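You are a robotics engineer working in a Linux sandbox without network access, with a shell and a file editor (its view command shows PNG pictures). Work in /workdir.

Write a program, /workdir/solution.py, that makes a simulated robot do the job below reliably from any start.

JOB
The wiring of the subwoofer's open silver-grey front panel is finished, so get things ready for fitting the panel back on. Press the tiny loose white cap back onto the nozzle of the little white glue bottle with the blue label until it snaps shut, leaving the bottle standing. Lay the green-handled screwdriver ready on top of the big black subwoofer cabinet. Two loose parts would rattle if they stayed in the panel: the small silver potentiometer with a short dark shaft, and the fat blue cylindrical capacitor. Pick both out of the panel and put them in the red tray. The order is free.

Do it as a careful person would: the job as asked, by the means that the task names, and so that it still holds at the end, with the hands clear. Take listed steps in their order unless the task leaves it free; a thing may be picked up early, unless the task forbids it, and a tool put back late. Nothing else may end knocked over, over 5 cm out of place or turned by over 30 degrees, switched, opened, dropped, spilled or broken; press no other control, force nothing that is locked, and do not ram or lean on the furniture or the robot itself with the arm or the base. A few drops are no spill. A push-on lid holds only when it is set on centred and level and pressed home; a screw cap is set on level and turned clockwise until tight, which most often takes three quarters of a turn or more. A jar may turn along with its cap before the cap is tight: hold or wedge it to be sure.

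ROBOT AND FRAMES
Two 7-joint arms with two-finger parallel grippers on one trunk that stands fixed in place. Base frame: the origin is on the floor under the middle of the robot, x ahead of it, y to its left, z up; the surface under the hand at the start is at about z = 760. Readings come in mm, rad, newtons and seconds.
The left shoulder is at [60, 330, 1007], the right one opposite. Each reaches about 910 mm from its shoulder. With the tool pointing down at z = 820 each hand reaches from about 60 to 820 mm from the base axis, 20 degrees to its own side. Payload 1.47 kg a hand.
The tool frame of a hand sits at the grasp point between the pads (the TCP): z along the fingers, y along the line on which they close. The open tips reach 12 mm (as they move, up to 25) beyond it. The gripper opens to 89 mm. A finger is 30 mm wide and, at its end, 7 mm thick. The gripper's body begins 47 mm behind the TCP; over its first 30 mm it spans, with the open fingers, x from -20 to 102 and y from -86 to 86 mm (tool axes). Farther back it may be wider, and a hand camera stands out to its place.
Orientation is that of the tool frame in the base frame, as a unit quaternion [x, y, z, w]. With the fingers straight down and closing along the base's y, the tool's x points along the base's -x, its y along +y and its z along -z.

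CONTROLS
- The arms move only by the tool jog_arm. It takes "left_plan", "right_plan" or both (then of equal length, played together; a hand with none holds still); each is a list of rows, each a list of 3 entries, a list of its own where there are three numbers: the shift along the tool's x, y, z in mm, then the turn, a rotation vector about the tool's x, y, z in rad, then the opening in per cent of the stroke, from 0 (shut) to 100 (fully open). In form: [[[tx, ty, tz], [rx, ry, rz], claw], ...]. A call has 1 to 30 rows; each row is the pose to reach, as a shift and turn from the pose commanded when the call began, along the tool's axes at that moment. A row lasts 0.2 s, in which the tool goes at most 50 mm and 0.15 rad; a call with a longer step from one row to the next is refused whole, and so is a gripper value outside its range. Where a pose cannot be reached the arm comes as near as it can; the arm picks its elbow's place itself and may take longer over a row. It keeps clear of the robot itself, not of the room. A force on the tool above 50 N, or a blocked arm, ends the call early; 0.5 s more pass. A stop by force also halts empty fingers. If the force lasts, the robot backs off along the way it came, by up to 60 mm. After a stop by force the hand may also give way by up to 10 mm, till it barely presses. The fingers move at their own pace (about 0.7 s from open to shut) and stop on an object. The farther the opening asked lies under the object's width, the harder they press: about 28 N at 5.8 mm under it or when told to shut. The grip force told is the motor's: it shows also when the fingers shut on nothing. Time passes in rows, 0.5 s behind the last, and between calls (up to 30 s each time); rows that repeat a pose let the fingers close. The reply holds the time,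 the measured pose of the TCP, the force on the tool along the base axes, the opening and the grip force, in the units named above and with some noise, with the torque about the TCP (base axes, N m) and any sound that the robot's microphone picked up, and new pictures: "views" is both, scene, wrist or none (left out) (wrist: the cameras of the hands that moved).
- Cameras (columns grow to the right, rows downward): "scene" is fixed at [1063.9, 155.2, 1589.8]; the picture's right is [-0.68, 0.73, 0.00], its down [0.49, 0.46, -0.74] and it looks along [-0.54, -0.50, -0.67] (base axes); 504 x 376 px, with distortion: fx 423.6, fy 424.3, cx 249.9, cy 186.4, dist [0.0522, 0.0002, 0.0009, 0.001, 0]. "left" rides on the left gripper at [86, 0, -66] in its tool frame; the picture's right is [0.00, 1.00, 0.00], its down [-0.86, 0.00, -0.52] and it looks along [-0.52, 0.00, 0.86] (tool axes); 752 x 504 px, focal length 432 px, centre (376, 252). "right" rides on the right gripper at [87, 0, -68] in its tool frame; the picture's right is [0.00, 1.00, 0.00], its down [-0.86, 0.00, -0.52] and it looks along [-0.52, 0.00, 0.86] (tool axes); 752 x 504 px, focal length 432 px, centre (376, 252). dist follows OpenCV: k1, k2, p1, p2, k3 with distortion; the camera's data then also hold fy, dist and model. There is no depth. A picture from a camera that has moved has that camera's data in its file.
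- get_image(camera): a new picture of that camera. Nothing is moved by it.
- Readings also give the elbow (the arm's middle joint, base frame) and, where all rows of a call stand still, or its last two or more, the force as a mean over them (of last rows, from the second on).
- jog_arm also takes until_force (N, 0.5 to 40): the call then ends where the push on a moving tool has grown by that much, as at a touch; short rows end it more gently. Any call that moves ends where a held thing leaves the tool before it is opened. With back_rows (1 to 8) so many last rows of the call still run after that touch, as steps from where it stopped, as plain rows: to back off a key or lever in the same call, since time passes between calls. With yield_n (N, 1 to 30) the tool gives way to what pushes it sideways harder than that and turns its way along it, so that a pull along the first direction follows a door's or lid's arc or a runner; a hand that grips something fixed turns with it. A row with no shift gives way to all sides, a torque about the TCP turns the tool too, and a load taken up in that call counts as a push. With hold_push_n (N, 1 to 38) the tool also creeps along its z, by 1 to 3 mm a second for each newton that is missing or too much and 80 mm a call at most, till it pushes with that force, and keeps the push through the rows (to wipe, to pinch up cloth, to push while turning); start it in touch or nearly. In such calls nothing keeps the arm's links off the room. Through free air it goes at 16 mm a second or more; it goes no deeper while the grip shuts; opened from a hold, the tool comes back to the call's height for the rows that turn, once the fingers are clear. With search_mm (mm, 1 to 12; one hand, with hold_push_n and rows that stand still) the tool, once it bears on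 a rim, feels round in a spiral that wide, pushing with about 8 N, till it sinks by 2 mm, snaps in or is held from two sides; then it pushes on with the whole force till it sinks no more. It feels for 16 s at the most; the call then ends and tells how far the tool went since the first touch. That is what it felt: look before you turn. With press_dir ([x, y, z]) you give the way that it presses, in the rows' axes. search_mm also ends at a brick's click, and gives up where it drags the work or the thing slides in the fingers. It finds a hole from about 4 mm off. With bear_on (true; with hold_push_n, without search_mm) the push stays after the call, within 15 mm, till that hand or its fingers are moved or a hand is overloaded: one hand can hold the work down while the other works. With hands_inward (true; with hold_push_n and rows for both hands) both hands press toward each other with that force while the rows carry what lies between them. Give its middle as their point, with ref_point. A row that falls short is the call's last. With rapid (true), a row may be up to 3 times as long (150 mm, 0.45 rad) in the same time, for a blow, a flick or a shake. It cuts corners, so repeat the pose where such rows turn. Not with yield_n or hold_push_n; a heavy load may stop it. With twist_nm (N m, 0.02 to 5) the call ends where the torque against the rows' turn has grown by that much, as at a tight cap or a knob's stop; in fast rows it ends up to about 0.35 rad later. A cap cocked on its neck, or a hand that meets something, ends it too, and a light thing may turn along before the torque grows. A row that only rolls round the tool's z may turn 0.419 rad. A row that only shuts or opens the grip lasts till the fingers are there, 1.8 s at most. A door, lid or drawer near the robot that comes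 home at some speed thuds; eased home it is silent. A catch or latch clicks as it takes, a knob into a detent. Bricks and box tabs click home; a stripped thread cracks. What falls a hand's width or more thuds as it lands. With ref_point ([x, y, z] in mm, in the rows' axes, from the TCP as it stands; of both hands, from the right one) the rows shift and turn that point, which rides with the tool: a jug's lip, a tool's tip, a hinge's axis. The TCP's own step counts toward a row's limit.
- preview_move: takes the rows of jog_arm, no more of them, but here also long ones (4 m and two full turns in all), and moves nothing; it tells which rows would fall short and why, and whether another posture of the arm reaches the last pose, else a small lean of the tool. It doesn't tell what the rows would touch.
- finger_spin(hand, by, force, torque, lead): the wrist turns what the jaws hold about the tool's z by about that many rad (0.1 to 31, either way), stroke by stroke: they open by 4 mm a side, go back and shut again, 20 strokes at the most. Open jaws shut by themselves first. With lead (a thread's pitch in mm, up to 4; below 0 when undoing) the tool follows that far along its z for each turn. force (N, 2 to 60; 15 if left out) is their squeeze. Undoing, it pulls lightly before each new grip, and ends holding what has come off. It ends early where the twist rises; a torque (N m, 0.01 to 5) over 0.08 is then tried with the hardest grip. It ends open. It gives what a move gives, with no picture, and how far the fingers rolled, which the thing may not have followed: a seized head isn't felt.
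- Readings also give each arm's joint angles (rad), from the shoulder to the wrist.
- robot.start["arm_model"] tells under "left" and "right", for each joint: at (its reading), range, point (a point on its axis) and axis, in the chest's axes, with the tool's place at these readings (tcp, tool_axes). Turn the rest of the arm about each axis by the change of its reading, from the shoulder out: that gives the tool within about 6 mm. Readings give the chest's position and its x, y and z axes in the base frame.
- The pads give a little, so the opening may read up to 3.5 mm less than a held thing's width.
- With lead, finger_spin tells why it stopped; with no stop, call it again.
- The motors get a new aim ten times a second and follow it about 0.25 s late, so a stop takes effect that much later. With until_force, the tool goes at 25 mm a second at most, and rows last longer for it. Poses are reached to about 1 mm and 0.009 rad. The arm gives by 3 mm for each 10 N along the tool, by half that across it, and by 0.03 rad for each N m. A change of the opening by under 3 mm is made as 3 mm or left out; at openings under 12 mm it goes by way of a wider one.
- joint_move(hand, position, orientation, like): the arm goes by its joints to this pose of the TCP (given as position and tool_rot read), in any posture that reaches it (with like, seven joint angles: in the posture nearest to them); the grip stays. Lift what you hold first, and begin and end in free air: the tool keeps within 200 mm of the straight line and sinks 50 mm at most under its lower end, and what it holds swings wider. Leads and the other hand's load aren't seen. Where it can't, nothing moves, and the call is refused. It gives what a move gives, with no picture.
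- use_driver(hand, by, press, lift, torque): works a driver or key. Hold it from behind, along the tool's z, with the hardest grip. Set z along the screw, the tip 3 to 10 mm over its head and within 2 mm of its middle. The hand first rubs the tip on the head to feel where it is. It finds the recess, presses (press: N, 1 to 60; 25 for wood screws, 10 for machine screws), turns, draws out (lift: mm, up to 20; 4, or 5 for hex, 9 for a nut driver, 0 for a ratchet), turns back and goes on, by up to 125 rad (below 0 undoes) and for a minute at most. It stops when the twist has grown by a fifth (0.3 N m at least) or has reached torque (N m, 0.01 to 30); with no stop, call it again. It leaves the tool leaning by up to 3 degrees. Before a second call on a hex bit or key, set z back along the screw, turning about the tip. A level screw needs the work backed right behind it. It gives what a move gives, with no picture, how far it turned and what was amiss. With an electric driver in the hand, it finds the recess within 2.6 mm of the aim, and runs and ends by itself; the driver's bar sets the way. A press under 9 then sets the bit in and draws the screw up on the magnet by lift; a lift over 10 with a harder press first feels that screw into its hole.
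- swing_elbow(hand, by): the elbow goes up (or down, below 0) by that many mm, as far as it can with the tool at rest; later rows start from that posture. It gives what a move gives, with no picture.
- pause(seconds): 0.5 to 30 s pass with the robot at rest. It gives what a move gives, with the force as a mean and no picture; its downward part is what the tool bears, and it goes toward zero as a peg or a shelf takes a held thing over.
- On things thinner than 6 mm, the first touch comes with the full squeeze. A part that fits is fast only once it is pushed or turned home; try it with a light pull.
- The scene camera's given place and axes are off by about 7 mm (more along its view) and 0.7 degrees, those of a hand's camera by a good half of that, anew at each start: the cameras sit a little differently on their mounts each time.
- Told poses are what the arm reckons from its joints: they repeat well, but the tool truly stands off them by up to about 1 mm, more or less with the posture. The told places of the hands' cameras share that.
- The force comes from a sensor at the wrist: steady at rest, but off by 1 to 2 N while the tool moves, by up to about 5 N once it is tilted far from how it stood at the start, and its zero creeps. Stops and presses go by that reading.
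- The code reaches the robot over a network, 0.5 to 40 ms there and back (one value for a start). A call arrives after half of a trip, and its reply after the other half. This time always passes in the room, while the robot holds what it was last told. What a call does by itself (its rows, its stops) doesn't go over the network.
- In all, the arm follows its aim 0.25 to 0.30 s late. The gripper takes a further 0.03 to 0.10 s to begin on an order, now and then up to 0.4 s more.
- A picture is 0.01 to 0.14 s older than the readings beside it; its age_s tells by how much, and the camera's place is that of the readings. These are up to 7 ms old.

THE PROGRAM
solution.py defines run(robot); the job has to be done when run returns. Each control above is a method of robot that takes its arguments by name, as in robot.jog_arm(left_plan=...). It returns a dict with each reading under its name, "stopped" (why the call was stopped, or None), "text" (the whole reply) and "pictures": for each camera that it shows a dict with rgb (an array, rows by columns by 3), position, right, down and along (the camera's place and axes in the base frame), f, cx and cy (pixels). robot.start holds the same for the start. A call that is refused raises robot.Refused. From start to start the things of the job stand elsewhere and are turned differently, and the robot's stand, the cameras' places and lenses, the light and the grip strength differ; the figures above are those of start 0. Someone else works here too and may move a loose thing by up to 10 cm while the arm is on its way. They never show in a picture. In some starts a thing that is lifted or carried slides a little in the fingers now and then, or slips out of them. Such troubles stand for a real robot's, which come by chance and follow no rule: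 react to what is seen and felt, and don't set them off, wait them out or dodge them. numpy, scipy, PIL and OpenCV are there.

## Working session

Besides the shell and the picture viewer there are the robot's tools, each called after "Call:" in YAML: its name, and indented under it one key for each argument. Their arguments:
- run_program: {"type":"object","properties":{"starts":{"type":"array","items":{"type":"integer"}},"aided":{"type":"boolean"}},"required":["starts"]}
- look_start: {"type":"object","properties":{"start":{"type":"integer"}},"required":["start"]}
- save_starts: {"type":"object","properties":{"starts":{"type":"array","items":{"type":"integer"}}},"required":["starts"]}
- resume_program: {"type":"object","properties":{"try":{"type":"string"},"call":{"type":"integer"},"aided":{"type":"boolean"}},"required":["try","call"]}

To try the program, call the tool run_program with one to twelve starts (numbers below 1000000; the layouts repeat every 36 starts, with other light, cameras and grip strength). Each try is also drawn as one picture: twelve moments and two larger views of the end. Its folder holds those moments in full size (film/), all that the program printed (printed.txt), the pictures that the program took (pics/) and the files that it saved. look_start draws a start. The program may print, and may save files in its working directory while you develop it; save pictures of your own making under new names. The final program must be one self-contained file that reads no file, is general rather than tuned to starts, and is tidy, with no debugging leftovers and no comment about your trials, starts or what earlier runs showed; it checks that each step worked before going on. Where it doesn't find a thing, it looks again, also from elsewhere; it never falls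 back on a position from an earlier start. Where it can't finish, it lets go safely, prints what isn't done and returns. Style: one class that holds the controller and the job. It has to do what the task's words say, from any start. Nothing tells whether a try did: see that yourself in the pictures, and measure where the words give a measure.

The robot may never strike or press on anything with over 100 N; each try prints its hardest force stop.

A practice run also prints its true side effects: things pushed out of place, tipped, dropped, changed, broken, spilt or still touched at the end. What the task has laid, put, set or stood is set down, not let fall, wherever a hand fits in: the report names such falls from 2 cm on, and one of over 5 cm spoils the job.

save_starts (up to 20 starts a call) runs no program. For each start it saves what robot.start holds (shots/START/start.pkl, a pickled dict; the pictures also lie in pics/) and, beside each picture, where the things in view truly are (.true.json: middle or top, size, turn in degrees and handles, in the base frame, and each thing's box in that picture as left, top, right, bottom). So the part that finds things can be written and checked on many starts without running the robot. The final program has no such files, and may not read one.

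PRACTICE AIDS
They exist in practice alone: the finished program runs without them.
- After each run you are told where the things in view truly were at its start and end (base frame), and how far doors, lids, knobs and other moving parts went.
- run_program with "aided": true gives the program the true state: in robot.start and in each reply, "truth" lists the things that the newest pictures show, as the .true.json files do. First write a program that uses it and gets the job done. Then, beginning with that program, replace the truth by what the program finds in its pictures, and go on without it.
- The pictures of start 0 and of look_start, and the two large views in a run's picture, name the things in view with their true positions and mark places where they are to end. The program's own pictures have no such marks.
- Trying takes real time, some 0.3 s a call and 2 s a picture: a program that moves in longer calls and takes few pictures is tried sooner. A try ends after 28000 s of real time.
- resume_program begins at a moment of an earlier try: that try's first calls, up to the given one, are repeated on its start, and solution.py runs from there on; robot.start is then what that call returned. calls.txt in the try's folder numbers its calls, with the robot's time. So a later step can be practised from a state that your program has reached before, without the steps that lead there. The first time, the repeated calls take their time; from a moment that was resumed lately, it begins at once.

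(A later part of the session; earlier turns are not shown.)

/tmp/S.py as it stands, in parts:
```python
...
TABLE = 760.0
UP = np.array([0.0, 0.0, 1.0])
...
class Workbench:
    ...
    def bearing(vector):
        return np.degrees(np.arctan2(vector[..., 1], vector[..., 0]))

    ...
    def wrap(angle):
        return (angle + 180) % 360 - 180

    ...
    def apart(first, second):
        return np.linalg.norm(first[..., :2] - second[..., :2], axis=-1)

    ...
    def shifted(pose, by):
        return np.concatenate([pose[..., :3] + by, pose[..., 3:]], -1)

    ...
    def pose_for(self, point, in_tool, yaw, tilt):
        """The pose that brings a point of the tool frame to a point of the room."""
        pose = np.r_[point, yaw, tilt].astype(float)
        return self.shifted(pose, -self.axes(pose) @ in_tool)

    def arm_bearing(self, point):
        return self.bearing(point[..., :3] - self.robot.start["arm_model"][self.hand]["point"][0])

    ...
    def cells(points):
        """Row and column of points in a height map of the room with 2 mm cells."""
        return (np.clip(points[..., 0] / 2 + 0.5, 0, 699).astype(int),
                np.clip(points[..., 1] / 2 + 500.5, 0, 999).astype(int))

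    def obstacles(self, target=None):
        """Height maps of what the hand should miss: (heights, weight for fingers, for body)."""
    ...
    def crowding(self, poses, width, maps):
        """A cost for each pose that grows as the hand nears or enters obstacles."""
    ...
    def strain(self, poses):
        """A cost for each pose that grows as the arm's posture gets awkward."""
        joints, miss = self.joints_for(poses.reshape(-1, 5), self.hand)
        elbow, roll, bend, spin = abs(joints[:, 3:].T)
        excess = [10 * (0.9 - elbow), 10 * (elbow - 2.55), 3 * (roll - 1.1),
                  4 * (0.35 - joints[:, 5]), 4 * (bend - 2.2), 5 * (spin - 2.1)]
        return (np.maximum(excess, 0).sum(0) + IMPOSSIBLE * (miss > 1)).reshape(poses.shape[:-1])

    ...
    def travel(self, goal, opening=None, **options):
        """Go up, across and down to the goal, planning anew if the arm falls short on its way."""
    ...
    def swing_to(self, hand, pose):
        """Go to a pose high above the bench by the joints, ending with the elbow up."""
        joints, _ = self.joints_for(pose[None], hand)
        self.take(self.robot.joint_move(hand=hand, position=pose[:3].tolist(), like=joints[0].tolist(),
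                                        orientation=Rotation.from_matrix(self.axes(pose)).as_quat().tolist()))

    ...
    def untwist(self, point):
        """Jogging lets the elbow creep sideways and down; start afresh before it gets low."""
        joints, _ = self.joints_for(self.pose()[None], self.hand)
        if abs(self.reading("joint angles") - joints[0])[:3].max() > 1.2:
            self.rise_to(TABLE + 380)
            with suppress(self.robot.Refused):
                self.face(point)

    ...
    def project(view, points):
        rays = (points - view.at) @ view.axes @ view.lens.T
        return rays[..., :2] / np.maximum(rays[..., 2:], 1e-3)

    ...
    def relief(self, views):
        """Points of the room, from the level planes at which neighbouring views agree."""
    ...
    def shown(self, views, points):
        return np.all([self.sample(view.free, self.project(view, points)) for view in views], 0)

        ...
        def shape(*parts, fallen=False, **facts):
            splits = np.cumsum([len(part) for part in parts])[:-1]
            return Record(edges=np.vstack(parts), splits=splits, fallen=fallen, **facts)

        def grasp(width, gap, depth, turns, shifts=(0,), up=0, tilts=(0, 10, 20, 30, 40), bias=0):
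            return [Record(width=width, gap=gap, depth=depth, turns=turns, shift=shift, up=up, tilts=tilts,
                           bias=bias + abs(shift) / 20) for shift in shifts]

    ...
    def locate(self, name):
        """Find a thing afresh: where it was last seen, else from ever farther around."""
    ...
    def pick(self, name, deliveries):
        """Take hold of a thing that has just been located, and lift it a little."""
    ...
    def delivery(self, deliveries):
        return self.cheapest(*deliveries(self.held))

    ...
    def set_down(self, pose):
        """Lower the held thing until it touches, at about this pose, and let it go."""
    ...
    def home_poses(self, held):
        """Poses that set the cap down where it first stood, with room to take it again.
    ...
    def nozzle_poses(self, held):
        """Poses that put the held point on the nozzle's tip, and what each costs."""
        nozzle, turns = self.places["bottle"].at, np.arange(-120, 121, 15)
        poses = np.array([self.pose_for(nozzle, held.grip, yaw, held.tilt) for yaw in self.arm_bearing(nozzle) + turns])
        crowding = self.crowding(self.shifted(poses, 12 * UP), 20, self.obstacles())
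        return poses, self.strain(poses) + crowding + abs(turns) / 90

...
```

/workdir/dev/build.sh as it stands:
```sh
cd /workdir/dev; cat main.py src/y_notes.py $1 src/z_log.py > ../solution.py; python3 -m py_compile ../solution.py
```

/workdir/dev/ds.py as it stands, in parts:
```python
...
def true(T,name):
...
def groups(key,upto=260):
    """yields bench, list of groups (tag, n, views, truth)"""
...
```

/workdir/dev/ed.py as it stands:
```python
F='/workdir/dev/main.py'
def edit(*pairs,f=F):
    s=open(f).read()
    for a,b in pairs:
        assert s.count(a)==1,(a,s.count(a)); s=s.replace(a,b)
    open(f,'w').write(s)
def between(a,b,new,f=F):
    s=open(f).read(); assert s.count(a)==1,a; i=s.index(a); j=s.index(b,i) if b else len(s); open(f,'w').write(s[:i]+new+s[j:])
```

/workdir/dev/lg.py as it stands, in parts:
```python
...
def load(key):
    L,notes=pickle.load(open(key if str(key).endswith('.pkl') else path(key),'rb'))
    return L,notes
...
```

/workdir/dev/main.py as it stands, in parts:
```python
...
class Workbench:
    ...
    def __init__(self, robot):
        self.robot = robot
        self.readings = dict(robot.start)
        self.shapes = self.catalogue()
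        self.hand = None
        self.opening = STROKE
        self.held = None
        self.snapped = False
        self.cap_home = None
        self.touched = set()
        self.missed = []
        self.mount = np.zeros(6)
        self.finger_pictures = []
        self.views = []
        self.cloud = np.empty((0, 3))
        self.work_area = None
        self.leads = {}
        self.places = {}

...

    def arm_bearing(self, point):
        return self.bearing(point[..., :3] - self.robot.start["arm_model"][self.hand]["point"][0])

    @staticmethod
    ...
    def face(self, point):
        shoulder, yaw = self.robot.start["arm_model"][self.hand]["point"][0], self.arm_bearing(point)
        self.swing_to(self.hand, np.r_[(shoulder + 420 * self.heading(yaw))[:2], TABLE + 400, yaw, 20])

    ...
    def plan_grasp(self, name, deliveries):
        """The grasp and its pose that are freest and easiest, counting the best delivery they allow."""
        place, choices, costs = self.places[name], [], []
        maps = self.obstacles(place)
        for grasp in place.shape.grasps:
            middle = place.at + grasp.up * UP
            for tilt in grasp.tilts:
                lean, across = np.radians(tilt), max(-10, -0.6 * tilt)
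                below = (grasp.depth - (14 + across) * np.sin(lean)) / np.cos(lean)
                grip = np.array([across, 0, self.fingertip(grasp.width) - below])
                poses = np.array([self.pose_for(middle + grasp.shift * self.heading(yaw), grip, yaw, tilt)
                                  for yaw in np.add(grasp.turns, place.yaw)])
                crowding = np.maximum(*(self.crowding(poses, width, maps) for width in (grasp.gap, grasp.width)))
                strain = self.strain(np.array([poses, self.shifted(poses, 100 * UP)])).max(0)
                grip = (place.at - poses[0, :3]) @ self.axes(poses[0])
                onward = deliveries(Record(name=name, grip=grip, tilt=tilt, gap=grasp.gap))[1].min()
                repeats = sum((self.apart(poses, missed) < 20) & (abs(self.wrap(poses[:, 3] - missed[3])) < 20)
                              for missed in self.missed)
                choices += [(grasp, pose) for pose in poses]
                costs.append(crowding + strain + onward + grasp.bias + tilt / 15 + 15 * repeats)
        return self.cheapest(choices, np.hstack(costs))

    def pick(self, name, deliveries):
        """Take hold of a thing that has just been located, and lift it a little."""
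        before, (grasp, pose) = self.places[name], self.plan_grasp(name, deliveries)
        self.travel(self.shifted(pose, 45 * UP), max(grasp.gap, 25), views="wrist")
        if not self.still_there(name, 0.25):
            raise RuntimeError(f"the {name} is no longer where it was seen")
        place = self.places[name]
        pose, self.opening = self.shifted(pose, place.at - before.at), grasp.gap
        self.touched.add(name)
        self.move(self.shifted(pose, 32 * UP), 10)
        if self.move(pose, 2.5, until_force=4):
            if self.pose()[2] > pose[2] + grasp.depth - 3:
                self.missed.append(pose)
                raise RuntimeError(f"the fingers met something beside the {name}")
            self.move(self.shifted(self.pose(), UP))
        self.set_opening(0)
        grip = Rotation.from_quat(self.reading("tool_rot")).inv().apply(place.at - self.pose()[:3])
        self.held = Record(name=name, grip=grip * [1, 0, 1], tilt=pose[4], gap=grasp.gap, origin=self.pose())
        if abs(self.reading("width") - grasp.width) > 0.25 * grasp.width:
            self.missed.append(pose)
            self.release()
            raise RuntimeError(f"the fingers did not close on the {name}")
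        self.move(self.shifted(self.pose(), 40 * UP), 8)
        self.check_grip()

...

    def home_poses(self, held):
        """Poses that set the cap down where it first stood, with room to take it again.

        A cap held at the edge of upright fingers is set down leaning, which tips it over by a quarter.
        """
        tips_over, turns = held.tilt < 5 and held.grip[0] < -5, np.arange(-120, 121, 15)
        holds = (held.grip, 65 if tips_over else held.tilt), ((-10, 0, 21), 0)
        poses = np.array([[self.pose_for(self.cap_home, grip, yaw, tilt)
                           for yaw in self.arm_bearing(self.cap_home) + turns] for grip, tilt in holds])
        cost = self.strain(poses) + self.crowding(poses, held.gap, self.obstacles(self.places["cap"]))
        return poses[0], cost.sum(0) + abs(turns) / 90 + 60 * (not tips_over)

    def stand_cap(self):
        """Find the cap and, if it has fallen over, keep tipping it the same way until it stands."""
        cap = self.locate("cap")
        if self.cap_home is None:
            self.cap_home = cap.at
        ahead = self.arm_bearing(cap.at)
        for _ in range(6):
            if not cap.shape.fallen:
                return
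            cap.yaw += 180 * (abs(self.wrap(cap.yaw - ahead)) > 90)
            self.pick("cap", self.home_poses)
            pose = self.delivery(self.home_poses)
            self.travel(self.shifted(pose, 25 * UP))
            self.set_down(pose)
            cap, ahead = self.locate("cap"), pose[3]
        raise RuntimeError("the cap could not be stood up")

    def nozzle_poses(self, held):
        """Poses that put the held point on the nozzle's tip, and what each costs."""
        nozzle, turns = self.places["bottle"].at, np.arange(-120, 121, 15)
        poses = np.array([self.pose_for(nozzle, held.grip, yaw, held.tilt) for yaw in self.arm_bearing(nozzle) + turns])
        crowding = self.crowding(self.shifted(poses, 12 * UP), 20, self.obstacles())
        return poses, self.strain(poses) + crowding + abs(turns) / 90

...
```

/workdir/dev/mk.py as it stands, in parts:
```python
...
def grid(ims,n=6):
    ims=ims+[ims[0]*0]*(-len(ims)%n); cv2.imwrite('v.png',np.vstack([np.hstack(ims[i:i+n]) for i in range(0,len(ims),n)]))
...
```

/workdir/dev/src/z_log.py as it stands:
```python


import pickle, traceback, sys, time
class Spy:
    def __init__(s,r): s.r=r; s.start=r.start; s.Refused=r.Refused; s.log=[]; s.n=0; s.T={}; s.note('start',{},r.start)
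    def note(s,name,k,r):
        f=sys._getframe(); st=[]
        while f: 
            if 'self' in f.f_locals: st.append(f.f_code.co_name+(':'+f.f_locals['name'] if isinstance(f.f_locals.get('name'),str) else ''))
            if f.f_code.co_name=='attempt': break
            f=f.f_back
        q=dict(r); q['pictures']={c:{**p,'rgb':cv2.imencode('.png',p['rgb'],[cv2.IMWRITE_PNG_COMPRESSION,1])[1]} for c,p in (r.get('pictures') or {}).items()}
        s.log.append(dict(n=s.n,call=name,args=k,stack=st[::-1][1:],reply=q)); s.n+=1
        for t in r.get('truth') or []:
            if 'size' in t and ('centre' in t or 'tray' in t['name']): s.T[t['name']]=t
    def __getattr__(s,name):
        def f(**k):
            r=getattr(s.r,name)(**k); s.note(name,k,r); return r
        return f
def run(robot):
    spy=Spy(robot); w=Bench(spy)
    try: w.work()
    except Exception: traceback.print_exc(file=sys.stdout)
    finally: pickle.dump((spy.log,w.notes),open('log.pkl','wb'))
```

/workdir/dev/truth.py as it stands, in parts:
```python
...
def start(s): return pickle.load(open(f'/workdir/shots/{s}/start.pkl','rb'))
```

View /workdir/runs/021_start5/film.png

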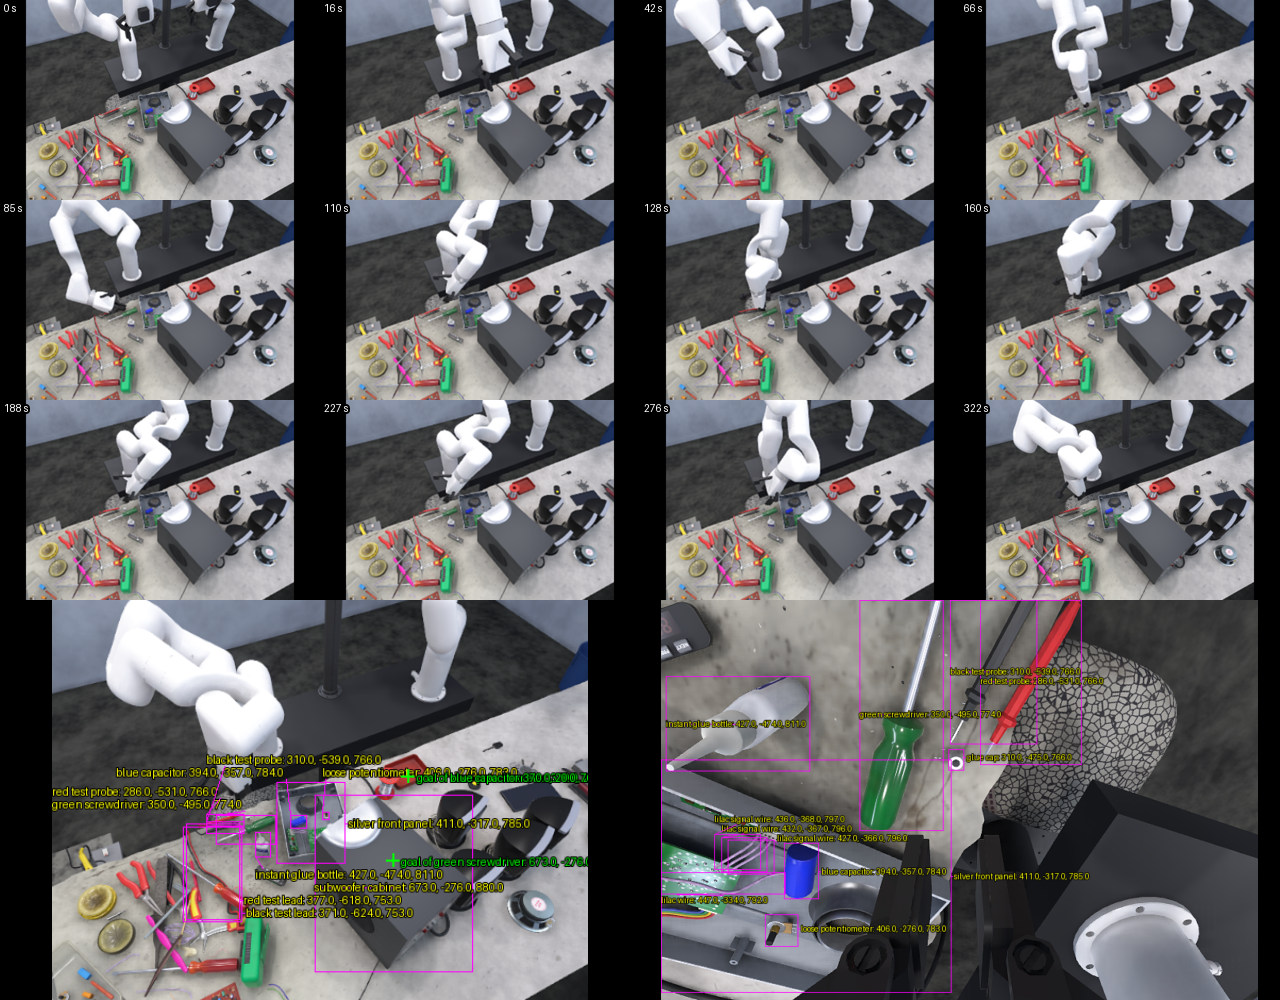

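```bash
cd /workdir/dev; python - <<'E'
from lg import *
L,_=load('21:5')
for e in L[1:24]+L[34:46]+L[74:101]:
    r=e['reply']; print(e['n'],e['stack'][-4:-1],r['right_position'],r['right_joint angles'],r['right_elbow'])
E
```

```text
1 ['survey', 'use_hand'] [314.9, -339.2, 1224.0] [1.361, -0.88, -0.536, 1.749, -0.485, 2.14, -2.419] [45.2, -528.0, 1229.1]
2 ['survey', 'use_hand', 'face'] [474.7, -264.2, 1159.9] [0.157, -0.447, -0.002, 2.035, 0.003, 1.206, 0.0] [-18.2, -342.9, 1294.1]
3 ['inspect', 'travel', 'cross_to'] [629.2, -282.4, 1229.6] [0.119, -0.031, -0.035, 1.532, 0.0, 1.103, -0.003] [102.9, -327.0, 1301.0]
4 ['inspect', 'travel', 'move'] [627.9, -281.7, 1229.4] [0.122, -0.044, -0.031, 1.552, -0.014, 1.087, 0.012] [100.0, -326.9, 1302.0]
5 ['confirm:cabinet', 'inspect', 'move'] [592.0, -251.3, 1228.7] [0.15, -0.148, 0.01, 1.662, -0.044, 1.091, 0.084] [69.1, -328.1, 1305.0]
6 ['confirm:cabinet', 'inspect', 'move'] [597.7, -318.5, 1229.6] [0.098, -0.152, -0.082, 1.665, 0.028, 1.086, -0.07] [68.0, -334.1, 1305.1]
7 ['inspect', 'travel', 'cross_to'] [381.4, -329.3, 1167.9] [0.049, -0.923, -0.026, 2.381, -0.033, 1.145, 0.024] [-141.9, -341.0, 1226.0]
8 ['inspect', 'travel', 'move'] [381.2, -328.1, 1167.2] [0.049, -0.925, -0.024, 2.384, -0.033, 1.145, 0.026] [-142.0, -341.0, 1224.9]
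9 ['survey', 'inspect', 'move'] [332.8, -280.0, 1167.5] [0.072, -1.077, 0.096, 2.429, 0.017, 1.248, 0.133] [-172.9, -342.0, 1192.1]
10 ['survey', 'inspect', 'move'] [332.9, -376.6, 1166.8] [0.033, -1.089, -0.134, 2.433, -0.093, 1.253, -0.059] [-175.0, -345.1, 1189.0]
11 ['inspect', 'travel', 'cross_to'] [400.6, -496.8, 933.0] [0.487, -0.808, -1.147, 2.587, -0.29, 0.784, -1.073] [-92.0, -464.1, 1225.0]
12 ['inspect', 'travel', 'move'] [400.1, -495.4, 934.1] [0.482, -0.81, -1.14, 2.59, -0.29, 0.785, -1.068] [-93.1, -464.1, 1224.9]
13 ['confirm:bottle', 'inspect', 'move'] [375.7, -493.8, 933.2] [0.368, -0.866, -1.082, 2.649, -0.316, 0.822, -1.066] [-117.0, -447.9, 1216.1]
14 ['confirm:bottle', 'inspect', 'move'] [397.1, -521.0, 932.8] [0.501, -0.799, -1.201, 2.532, -0.286, 0.819, -1.126] [-89.1, -467.0, 1224.8]
15 ['untwist', 'rise_to', 'move'] [397.3, -520.2, 1140.1] [0.492, -0.796, -0.864, 2.058, -0.134, 1.333, -0.967] [-85.1, -453.1, 1236.1]
16 ['inspect', 'untwist', 'face'] [427.6, -532.9, 1159.5] [-0.497, -0.445, -0.005, 2.033, -0.007, 1.208, 0.009] [-9.1, -293.0, 1293.9]
17 ['inspect', 'travel', 'cross_to'] [329.3, -435.6, 921.9] [-0.953, -0.634, 0.878, 2.62, -0.052, 1.121, 1.874] [8.0, -186.9, 1263.0]
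18 ['inspect', 'travel', 'move'] [329.6, -435.1, 922.0] [-0.956, -0.63, 0.874, 2.616, -0.045, 1.124, 1.88] [9.2, -188.3, 1262.9]
19 ['confirm:cap', 'inspect', 'move'] [363.5, -425.2, 922.0] [-1.049, -0.504, 0.993, 2.499, -0.099, 1.136, 1.962] [40.0, -206.9, 1277.0]
20 ['confirm:cap', 'inspect', 'move'] [319.1, -399.9, 921.9] [-0.855, -0.689, 0.892, 2.63, 0.012, 1.196, 1.929] [-15.1, -182.1, 1254.0]
21 ['pick:cap', 'travel', 'cross_to'] [327.5, -461.0, 912.3] [0.003, -0.593, -0.471, 2.688, -0.244, 1.014, -1.504] [-65.2, -353.9, 1276.0]
22 ['pick:cap', 'travel', 'cross_to'] [309.7, -461.0, 910.7] [0.028, -0.686, -0.494, 2.738, -0.346, 1.051, -1.756] [-89.0, -359.1, 1263.1]
23 ['pick:cap', 'travel', 'move'] [309.5, -460.3, 833.2] [0.042, -0.482, -0.586, 2.859, -0.394, 0.738, -1.763] [-36.1, -363.0, 1287.1]
34 ['untwist', 'rise_to', 'move'] [302.8, -484.4, 1140.9] [0.068, -0.731, -0.988, 2.203, 0.515, 1.665, -1.77] [-111.0, -385.9, 1244.0]
35 ['inspect', 'untwist', 'face'] [451.2, -483.2, 1160.0] [-0.374, -0.449, 0.0, 2.035, 0.002, 1.206, 0.0] [-14.0, -301.0, 1294.1]
36 ['inspect', 'travel', 'cross_to'] [395.4, -498.8, 933.3] [0.056, -0.48, -0.745, 2.601, 0.291, 0.785, -1.515] [-38.9, -371.1, 1284.9]
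37 ['inspect', 'travel', 'move'] [396.9, -498.4, 933.4] [0.065, -0.475, -0.749, 2.594, 0.295, 0.789, -1.522] [-36.8, -372.2, 1285.1]
38 ['confirm:bottle', 'inspect', 'move'] [372.3, -495.3, 933.2] [-0.019, -0.559, -0.712, 2.653, 0.227, 0.817, -1.494] [-62.0, -362.0, 1277.0]
39 ['confirm:bottle', 'inspect', 'move'] [393.5, -522.2, 933.0] [0.079, -0.429, -0.817, 2.539, 0.305, 0.824, -1.578] [-26.0, -374.9, 1288.0]
40 ['inspect', 'travel', 'cross_to'] [329.2, -438.1, 921.8] [-1.264, -0.965, 1.129, 2.606, 0.33, 1.173, 1.529] [36.0, -98.0, 1191.9]
41 ['inspect', 'travel', 'move'] [327.9, -437.5, 921.9] [-1.26, -0.967, 1.127, 2.608, 0.328, 1.178, 1.532] [35.1, -98.0, 1192.1]
42 ['confirm:cap', 'inspect', 'move'] [364.1, -427.2, 922.1] [-1.361, -0.904, 1.229, 2.487, 0.323, 1.183, 1.587] [63.0, -105.0, 1201.9]
43 ['confirm:cap', 'inspect', 'move'] [318.3, -402.2, 922.5] [-1.148, -1.023, 1.119, 2.613, 0.356, 1.269, 1.587] [6.0, -93.0, 1179.0]
44 ['pick:cap', 'travel', 'cross_to'] [305.0, -480.7, 911.3] [-1.241, -0.721, 0.648, 2.709, 0.468, 1.096, 1.119] [37.1, -166.9, 1255.1]
45 ['pick:cap', 'travel', 'move'] [305.4, -480.0, 831.6] [-1.272, -0.524, 0.808, 2.833, 0.541, 0.766, 1.126] [62.0, -209.0, 1278.9]
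74 ['let_go', 'rise_to', 'move'] [304.6, -480.0, 910.9] [-1.532, -0.929, 0.887, 2.683, 0.709, 1.248, 0.904] [92.0, -114.1, 1209.1]
75 ['inspect', 'travel', 'cross_to'] [396.3, -498.2, 933.1] [-0.827, -0.337, 0.096, 2.557, 0.714, 0.958, -1.838] [32.0, -292.0, 1301.0]
76 ['inspect', 'travel', 'move'] [396.3, -498.1, 933.0] [-0.827, -0.337, 0.096, 2.557, 0.714, 0.958, -1.838] [31.1, -291.1, 1300.9]
77 ['confirm:bottle', 'inspect', 'move'] [372.5, -495.0, 933.2] [-0.841, -0.408, 0.063, 2.613, 0.691, 0.993, -1.866] [17.0, -277.0, 1297.1]
78 ['confirm:bottle', 'inspect', 'move'] [393.6, -522.7, 933.4] [-0.84, -0.281, 0.049, 2.505, 0.684, 0.979, -1.88] [41.1, -304.9, 1302.9]
79 ['inspect', 'travel', 'cross_to'] [329.3, -437.4, 922.6] [-1.457, -1.36, 1.215, 2.562, 0.661, 1.379, 1.218] [77.0, -44.0, 1085.9]
80 ['inspect', 'travel', 'move'] [329.6, -437.3, 921.6] [-1.457, -1.36, 1.222, 2.56, 0.656, 1.377, 1.213] [77.0, -44.0, 1085.9]
81 ['confirm:cap', 'inspect', 'move'] [363.1, -428.3, 922.7] [-1.522, -1.325, 1.267, 2.454, 0.668, 1.381, 1.262] [95.9, -48.1, 1092.9]
82 ['confirm:cap', 'inspect', 'move'] [319.3, -402.6, 922.2] [-1.344, -1.4, 1.197, 2.574, 0.651, 1.463, 1.283] [43.1, -41.0, 1076.0]
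83 ['pick:cap', 'travel', 'cross_to'] [315.3, -462.4, 910.4] [-0.757, -0.602, 0.274, 2.731, 0.178, 1.004, -1.674] [-21.0, -234.1, 1277.0]
84 ['pick:cap', 'travel', 'move'] [314.2, -462.0, 832.1] [-0.742, -0.41, 0.291, 2.861, 0.192, 0.681, -1.669] [18.1, -271.0, 1295.9]
85 ['stand_cap', 'pick:cap', 'move'] [313.7, -464.8, 818.3] [-0.754, -0.353, 0.302, 2.866, 0.169, 0.625, -1.655] [31.0, -281.2, 1299.1]
86 ['stand_cap', 'pick:cap', 'move'] [313.1, -464.7, 786.3] [-0.763, -0.227, 0.311, 2.892, 0.152, 0.471, -1.644] [59.1, -307.1, 1303.9]
87 ['cap_bottle', 'stand_cap', 'pick:cap'] [313.2, -464.7, 786.4] [-0.763, -0.227, 0.311, 2.892, 0.15, 0.471, -1.644] [59.1, -307.1, 1303.9]
88 ['stand_cap', 'pick:cap', 'move'] [312.9, -464.5, 826.1] [-0.77, -0.389, 0.318, 2.864, 0.194, 0.66, -1.681] [25.0, -272.9, 1296.9]
89 ['cross_to', 'rise_to', 'move'] [312.7, -464.4, 911.0] [-0.77, -0.609, 0.272, 2.733, 0.183, 1.009, -1.693] [-21.0, -231.9, 1276.0]
90 ['stand_cap', 'travel', 'cross_to'] [310.6, -486.7, 910.8] [-0.735, 0.276, -0.281, 2.121, 0.55, 1.826, -2.813] [145.2, -426.9, 1275.1]
91 ['stand_cap', 'travel', 'move'] [309.7, -485.3, 809.6] [-0.747, 0.506, -0.248, 2.131, 0.586, 1.632, -2.95] [188.0, -465.8, 1239.0]
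92 ['stand_cap', 'set_down', 'move'] [309.6, -485.5, 784.4] [-0.754, 0.572, -0.234, 2.117, 0.6, 1.59, -2.978] [199.0, -477.1, 1225.8]
93 ['stand_cap', 'set_down', 'release'] [309.5, -485.5, 784.4] [-0.754, 0.572, -0.234, 2.117, 0.6, 1.59, -2.978] [199.0, -477.1, 1225.8]
94 ['release', 'rise_to', 'move'] [309.4, -485.5, 824.7] [-0.752, 0.463, -0.246, 2.14, 0.578, 1.653, -2.927] [179.9, -460.0, 1246.0]
95 ['cross_to', 'rise_to', 'move'] [309.0, -485.7, 911.1] [-0.756, 0.264, -0.26, 2.131, 0.545, 1.817, -2.808] [142.0, -426.1, 1277.0]
96 ['inspect', 'travel', 'cross_to'] [344.2, -448.9, 921.1] [-1.855, -0.353, 1.805, 2.231, 2.834, -0.929, -1.241] [140.9, -235.9, 1278.0]
97 ['inspect', 'travel', 'cross_to'] [327.4, -436.8, 921.8] [-2.075, -0.363, 1.957, 2.154, 2.948, -1.065, -1.08] [162.0, -245.9, 1274.0]
98 ['inspect', 'travel', 'move'] [328.7, -436.5, 921.7] [-2.086, -0.363, 1.96, 2.147, 2.958, -1.068, -1.087] [163.1, -247.1, 1274.1]
99 ['confirm:cap', 'inspect', 'move'] [362.9, -426.0, 921.6] [-2.269, -0.435, 2.145, 2.005, 2.995, -1.117, -1.1] [189.9, -243.9, 1261.1]
100 ['confirm:cap', 'inspect', 'move'] [318.6, -402.5, 922.4] [-2.032, -0.286, 2.059, 2.187, 2.902, -1.115, -0.915] [148.8, -255.0, 1280.8]
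```

```bash
cd /workdir/dev; python - <<'E'
from ed import *
between('    def home_poses(','    def nozzle_poses(','''    def bare_spot(self, near):
        """The barest bit of table near a point."""
        height, bare = abs(self.cloud[:, 2] - TABLE), np.zeros((700, 1000), np.float32)
        spots = self.cloud[height < 2]
        bare[self.cells(spots)] = 1
        bare[self.cells(self.cloud[height > 5])] = -5
        scores = cv2.GaussianBlur(bare, (0, 0), 10)[self.cells(spots)] - self.apart(spots, near) / 600
        return np.r_[spots[scores.argmax(), :2], TABLE]

    def tipping_poses(self, spot, held):
        """Poses that set the cap down on a spot, with room to take it again.

        A cap held at the edge of upright fingers is set down leaning, which tips it over by a quarter.
        """
        tips_over, turns = held.tilt < 5 and held.grip[0] < -5, np.arange(-120, 121, 15)
        holds = (held.grip, 65 if tips_over else held.tilt), ((-10, 0, 21), 0)
        poses = np.array([[self.pose_for(spot + 6.7 * UP, grip, yaw, tilt)
                           for yaw in self.arm_bearing(spot) + turns] for grip, tilt in holds])
        cost = self.strain(poses) + self.crowding(poses, held.gap, self.obstacles(self.places["cap"]))
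        return poses[0], cost.sum(0) + abs(turns) / 90 + 60 * (not tips_over)

    def stand_cap(self):
        """Find the cap and, if it has fallen over, keep tipping it the same way until it stands."""
        cap = self.locate("cap")
        ahead = self.arm_bearing(cap.at)
        for _ in range(6):
            if not cap.shape.fallen:
                return
            cap.yaw += 180 * (abs(self.wrap(cap.yaw - ahead)) > 90)
            deliveries = partial(self.tipping_poses, self.bare_spot(cap.at))
            self.pick("cap", deliveries)
            pose = self.delivery(deliveries)
            self.travel(self.shifted(pose, 25 * UP))
            self.set_down(pose)
            cap, ahead = self.locate("cap"), pose[3]
        raise RuntimeError("the cap could not be stood up")

''')
edit(('        self.cap_home = None\n',''),
('''        self.travel(self.shifted(pose, 45 * UP), max(grasp.gap, 25), views="wrist")''','''        self.untwist(before.at)
        self.travel(self.shifted(pose, 45 * UP), max(grasp.gap, 25), views="wrist")'''))
E
cat > t8.py <<'E'
from mk import *
ims=[]
for k in ('21:0','21:1','21:5','21:14','21:22','21:27'):
    w,G=groups(k,24); G=[g for g in G[1:] if len(g.views)==3]
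    for g in G: w.cloud=np.vstack([w.cloud[~w.shown(g.views,w.cloud)],w.relief(g.views)])
    v=G[1].views[0]; im=v.rgb[...,::-1].copy()
    for q in w.project(v,w.cloud[abs(w.cloud[:,2]-760)<2][::40]): cv2.circle(im,tuple(map(int,q)),0,(255,255,0),-1)
    for name,c in (('cap',(255,0,255)),('bottle',(0,0,255)),('capacitor',(0,255,0))):
        s=w.bare_spot(true(G[-1].T,name).at); cv2.circle(im,tuple(map(int,w.project(v,s))),10+len(name),c,2)
    ims.append(cv2.resize(im,None,fx=.7,fy=.7,interpolation=cv2.INTER_AREA))
grid(ims,3)
E
python t8.py
```

```text
(no output)
```

View /workdir/dev/v.png

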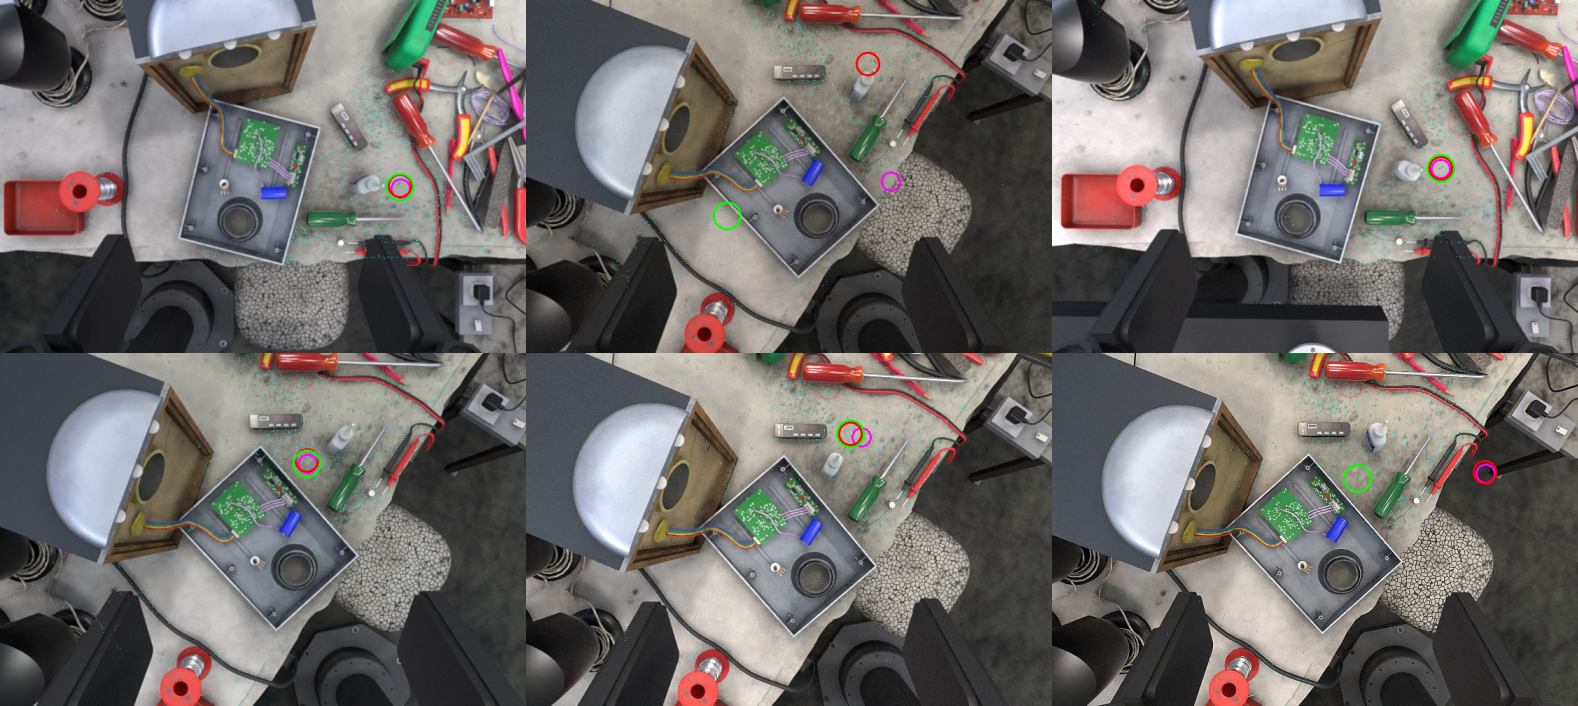

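```bash
cd /workdir/dev; python - <<'E'
from ed import *
between('    def bare_spot(','    def tipping_poses(','''    def bare_spot(self):
        """The barest bit of table that has been seen within easy reach, not right by the bottle."""
        height, bare = abs(self.cloud[:, 2] - TABLE), np.zeros((700, 1000), np.float32)
        spots = self.cloud[height < 2.5]
        bare[self.cells(spots)] = 1
        bare = cv2.morphologyEx(bare, cv2.MORPH_CLOSE, np.ones((11, 11)))
        bare[self.cells(self.cloud[height > 5])] = -5
        scores = cv2.GaussianBlur(bare, (0, 0), 10)[self.cells(spots)]
        scores -= (self.apart(spots, self.places["bottle"].at) < 50) + self.apart(spots, self.shoulder()) / 1000
        return np.r_[spots[scores.argmax(), :2], TABLE]

''')
edit(('self.bare_spot(cap.at)','self.bare_spot()'),
('''    def arm_bearing(self, point):
        return self.bearing(point[..., :3] - self.robot.start["arm_model"][self.hand]["point"][0])
''','''    def shoulder(self):
        return np.array(self.robot.start["arm_model"][self.hand]["point"][0])

    def arm_bearing(self, point):
        return self.bearing(point[..., :3] - self.shoulder())
'''),
('''        shoulder, yaw = self.robot.start["arm_model"][self.hand]["point"][0], self.arm_bearing(point)
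        self.swing_to(self.hand, np.r_[(shoulder + 420''','''        yaw = self.arm_bearing(point)
        self.swing_to(self.hand, np.r_[(self.shoulder() + 420'''))
E
cat > t8.py <<'E'
from mk import *
ims=[]
for k in ('21:0','21:1','21:5','21:14','21:22','21:27'):
    w,G=groups(k,24); G=[g for g in G[1:] if len(g.views)==3]
    for g in G: w.cloud=np.vstack([w.cloud[~w.shown(g.views,w.cloud)],w.relief(g.views)])
    v=G[1].views[0]; im=v.rgb[...,::-1].copy(); w.places['bottle']=true(G[-1].T,'bottle')
    s=w.bare_spot(); cv2.circle(im,tuple(map(int,w.project(v,s))),16,(255,0,255),2); print(k,s,w.apart(s,w.shoulder()),w.apart(s,w.places['bottle'].at))
    ims.append(cv2.resize(im,None,fx=.6,fy=.6,interpolation=cv2.INTER_AREA))
grid(ims,3)
E
python t8.py
```

```text
21:0 [ 553.  -577.2  760. ] 551.5318314517558 72.48381882992066
21:1 [392.  313.6 760. ] 332.4181765475377 471.7863273153531
21:5 [ 428.8 -538.4  760. ] 423.59966186980506 64.40688539714056
21:14 [393.6 308.7 760. ] 334.3020978361007 458.82848249377093
21:22 [779.5  89.  760. ] 758.8203376142087 78.77166205295262
21:27 [395.1 308.8 760. ] 335.79309598031017 469.89741138210735
```

View /workdir/dev/v.png

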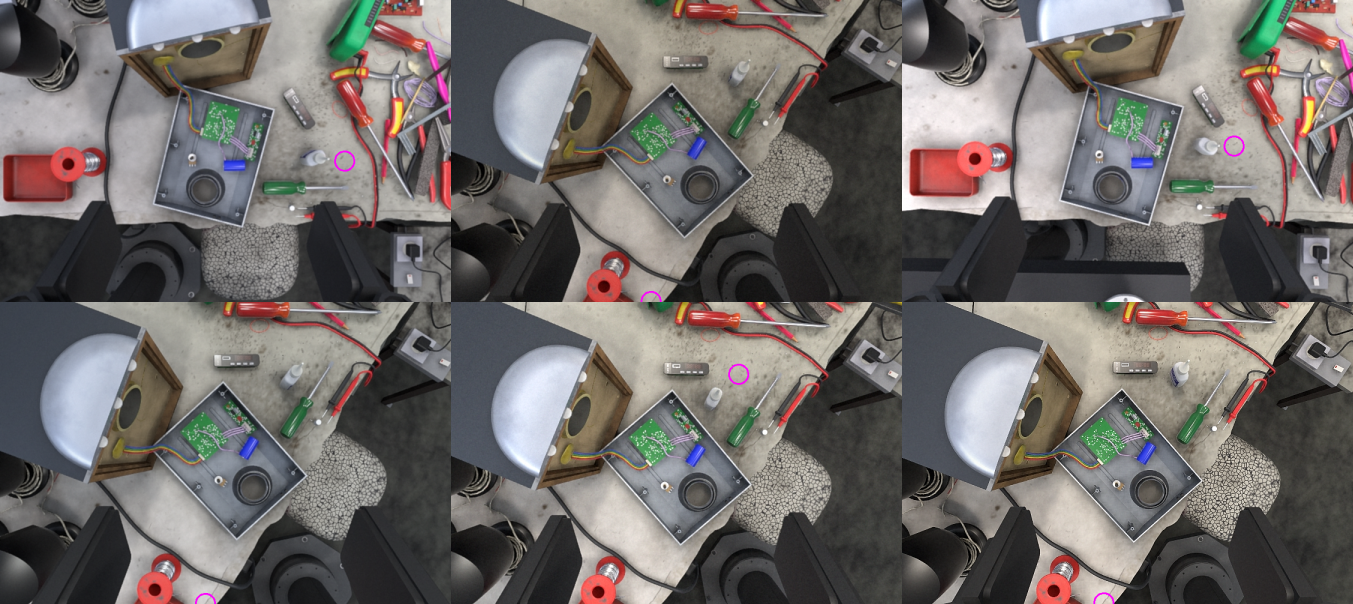

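```bash
cd /workdir/dev; python - <<'E'
from ed import *
between('    def bare_spot(','    def nozzle_poses(','''    def home_poses(self, held):
        """Poses that set the cap down where it first stood, with room to take it again.

        A cap held at the edge of upright fingers is set down leaning, which tips it over by a quarter.
        """
        tips_over, turns = held.tilt < 5 and held.grip[0] < -5, np.arange(-120, 121, 15)
        holds = (held.grip, 65 if tips_over else held.tilt), ((-10, 0, 21), 0)
        poses = np.array([[self.pose_for(self.cap_home, grip, yaw, tilt)
                           for yaw in self.arm_bearing(self.cap_home) + turns] for grip, tilt in holds])
        cost = self.strain(poses) + self.crowding(poses, held.gap, self.obstacles(self.places["cap"]))
        return poses[0], cost.sum(0) + abs(turns) / 90 + 60 * (not tips_over)

    def stand_cap(self):
        """Find the cap and, if it has fallen over, keep tipping it onward, never back, until it stands."""
        for _ in range(7):
            cap = self.locate("cap")
            if self.cap_home is None:
                self.cap_home = cap.at
            if not cap.shape.fallen:
                return
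            self.pick("cap", self.home_poses)
            pose = self.delivery(self.home_poses)
            self.travel(self.shifted(pose, 25 * UP))
            self.set_down(pose)
            self.poor_grasps.append(pose + [0, 0, 0, 180, 0])
        raise RuntimeError("the cap could not be stood up")

''')
edit(('        self.snapped = False\n        self.touched','        self.snapped = False\n        self.cap_home = None\n        self.touched'),
('''                repeats = sum((self.apart(poses, missed) < 20) & (abs(self.wrap(poses[:, 3] - missed[3])) < 20)
                              for missed in self.missed)''','''                repeats = sum((self.apart(poses, poor) < 20) & (abs(self.wrap(poses[:, 3] - poor[3])) < 20)
                              for poor in self.missed)'''))
s=open('main.py').read().replace('self.missed','self.poor_grasps'); open('main.py','w').write(s)
E
cat src/x_drop.py; sh build.sh
```

```text
class Bench(Bench):
    WHICH=('cap','screwdriver','potentiometer','capacitor'); due=None
    def follow(self,poses,**k):
        if self.due is None:
            rng=np.random.default_rng(int(self.robot.start['pictures']['scene']['rgb'].sum()))
            self.due={n:int(rng.integers(1,6)) for n in self.WHICH}
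        r=super().follow(poses,**k)
        if self.held and self.held.name in self.due:
            self.due[self.held.name]-=1
            if self.due[self.held.name]==0:
                keep=dict(self.readings); print('DROP',self.held.name,self.robot.n,self.in_room(self.held.grip).round())
                self.set_opening(float(self.reading('width'))+4); self.set_opening(0); self.readings['pictures']=keep['pictures']
        return r
```

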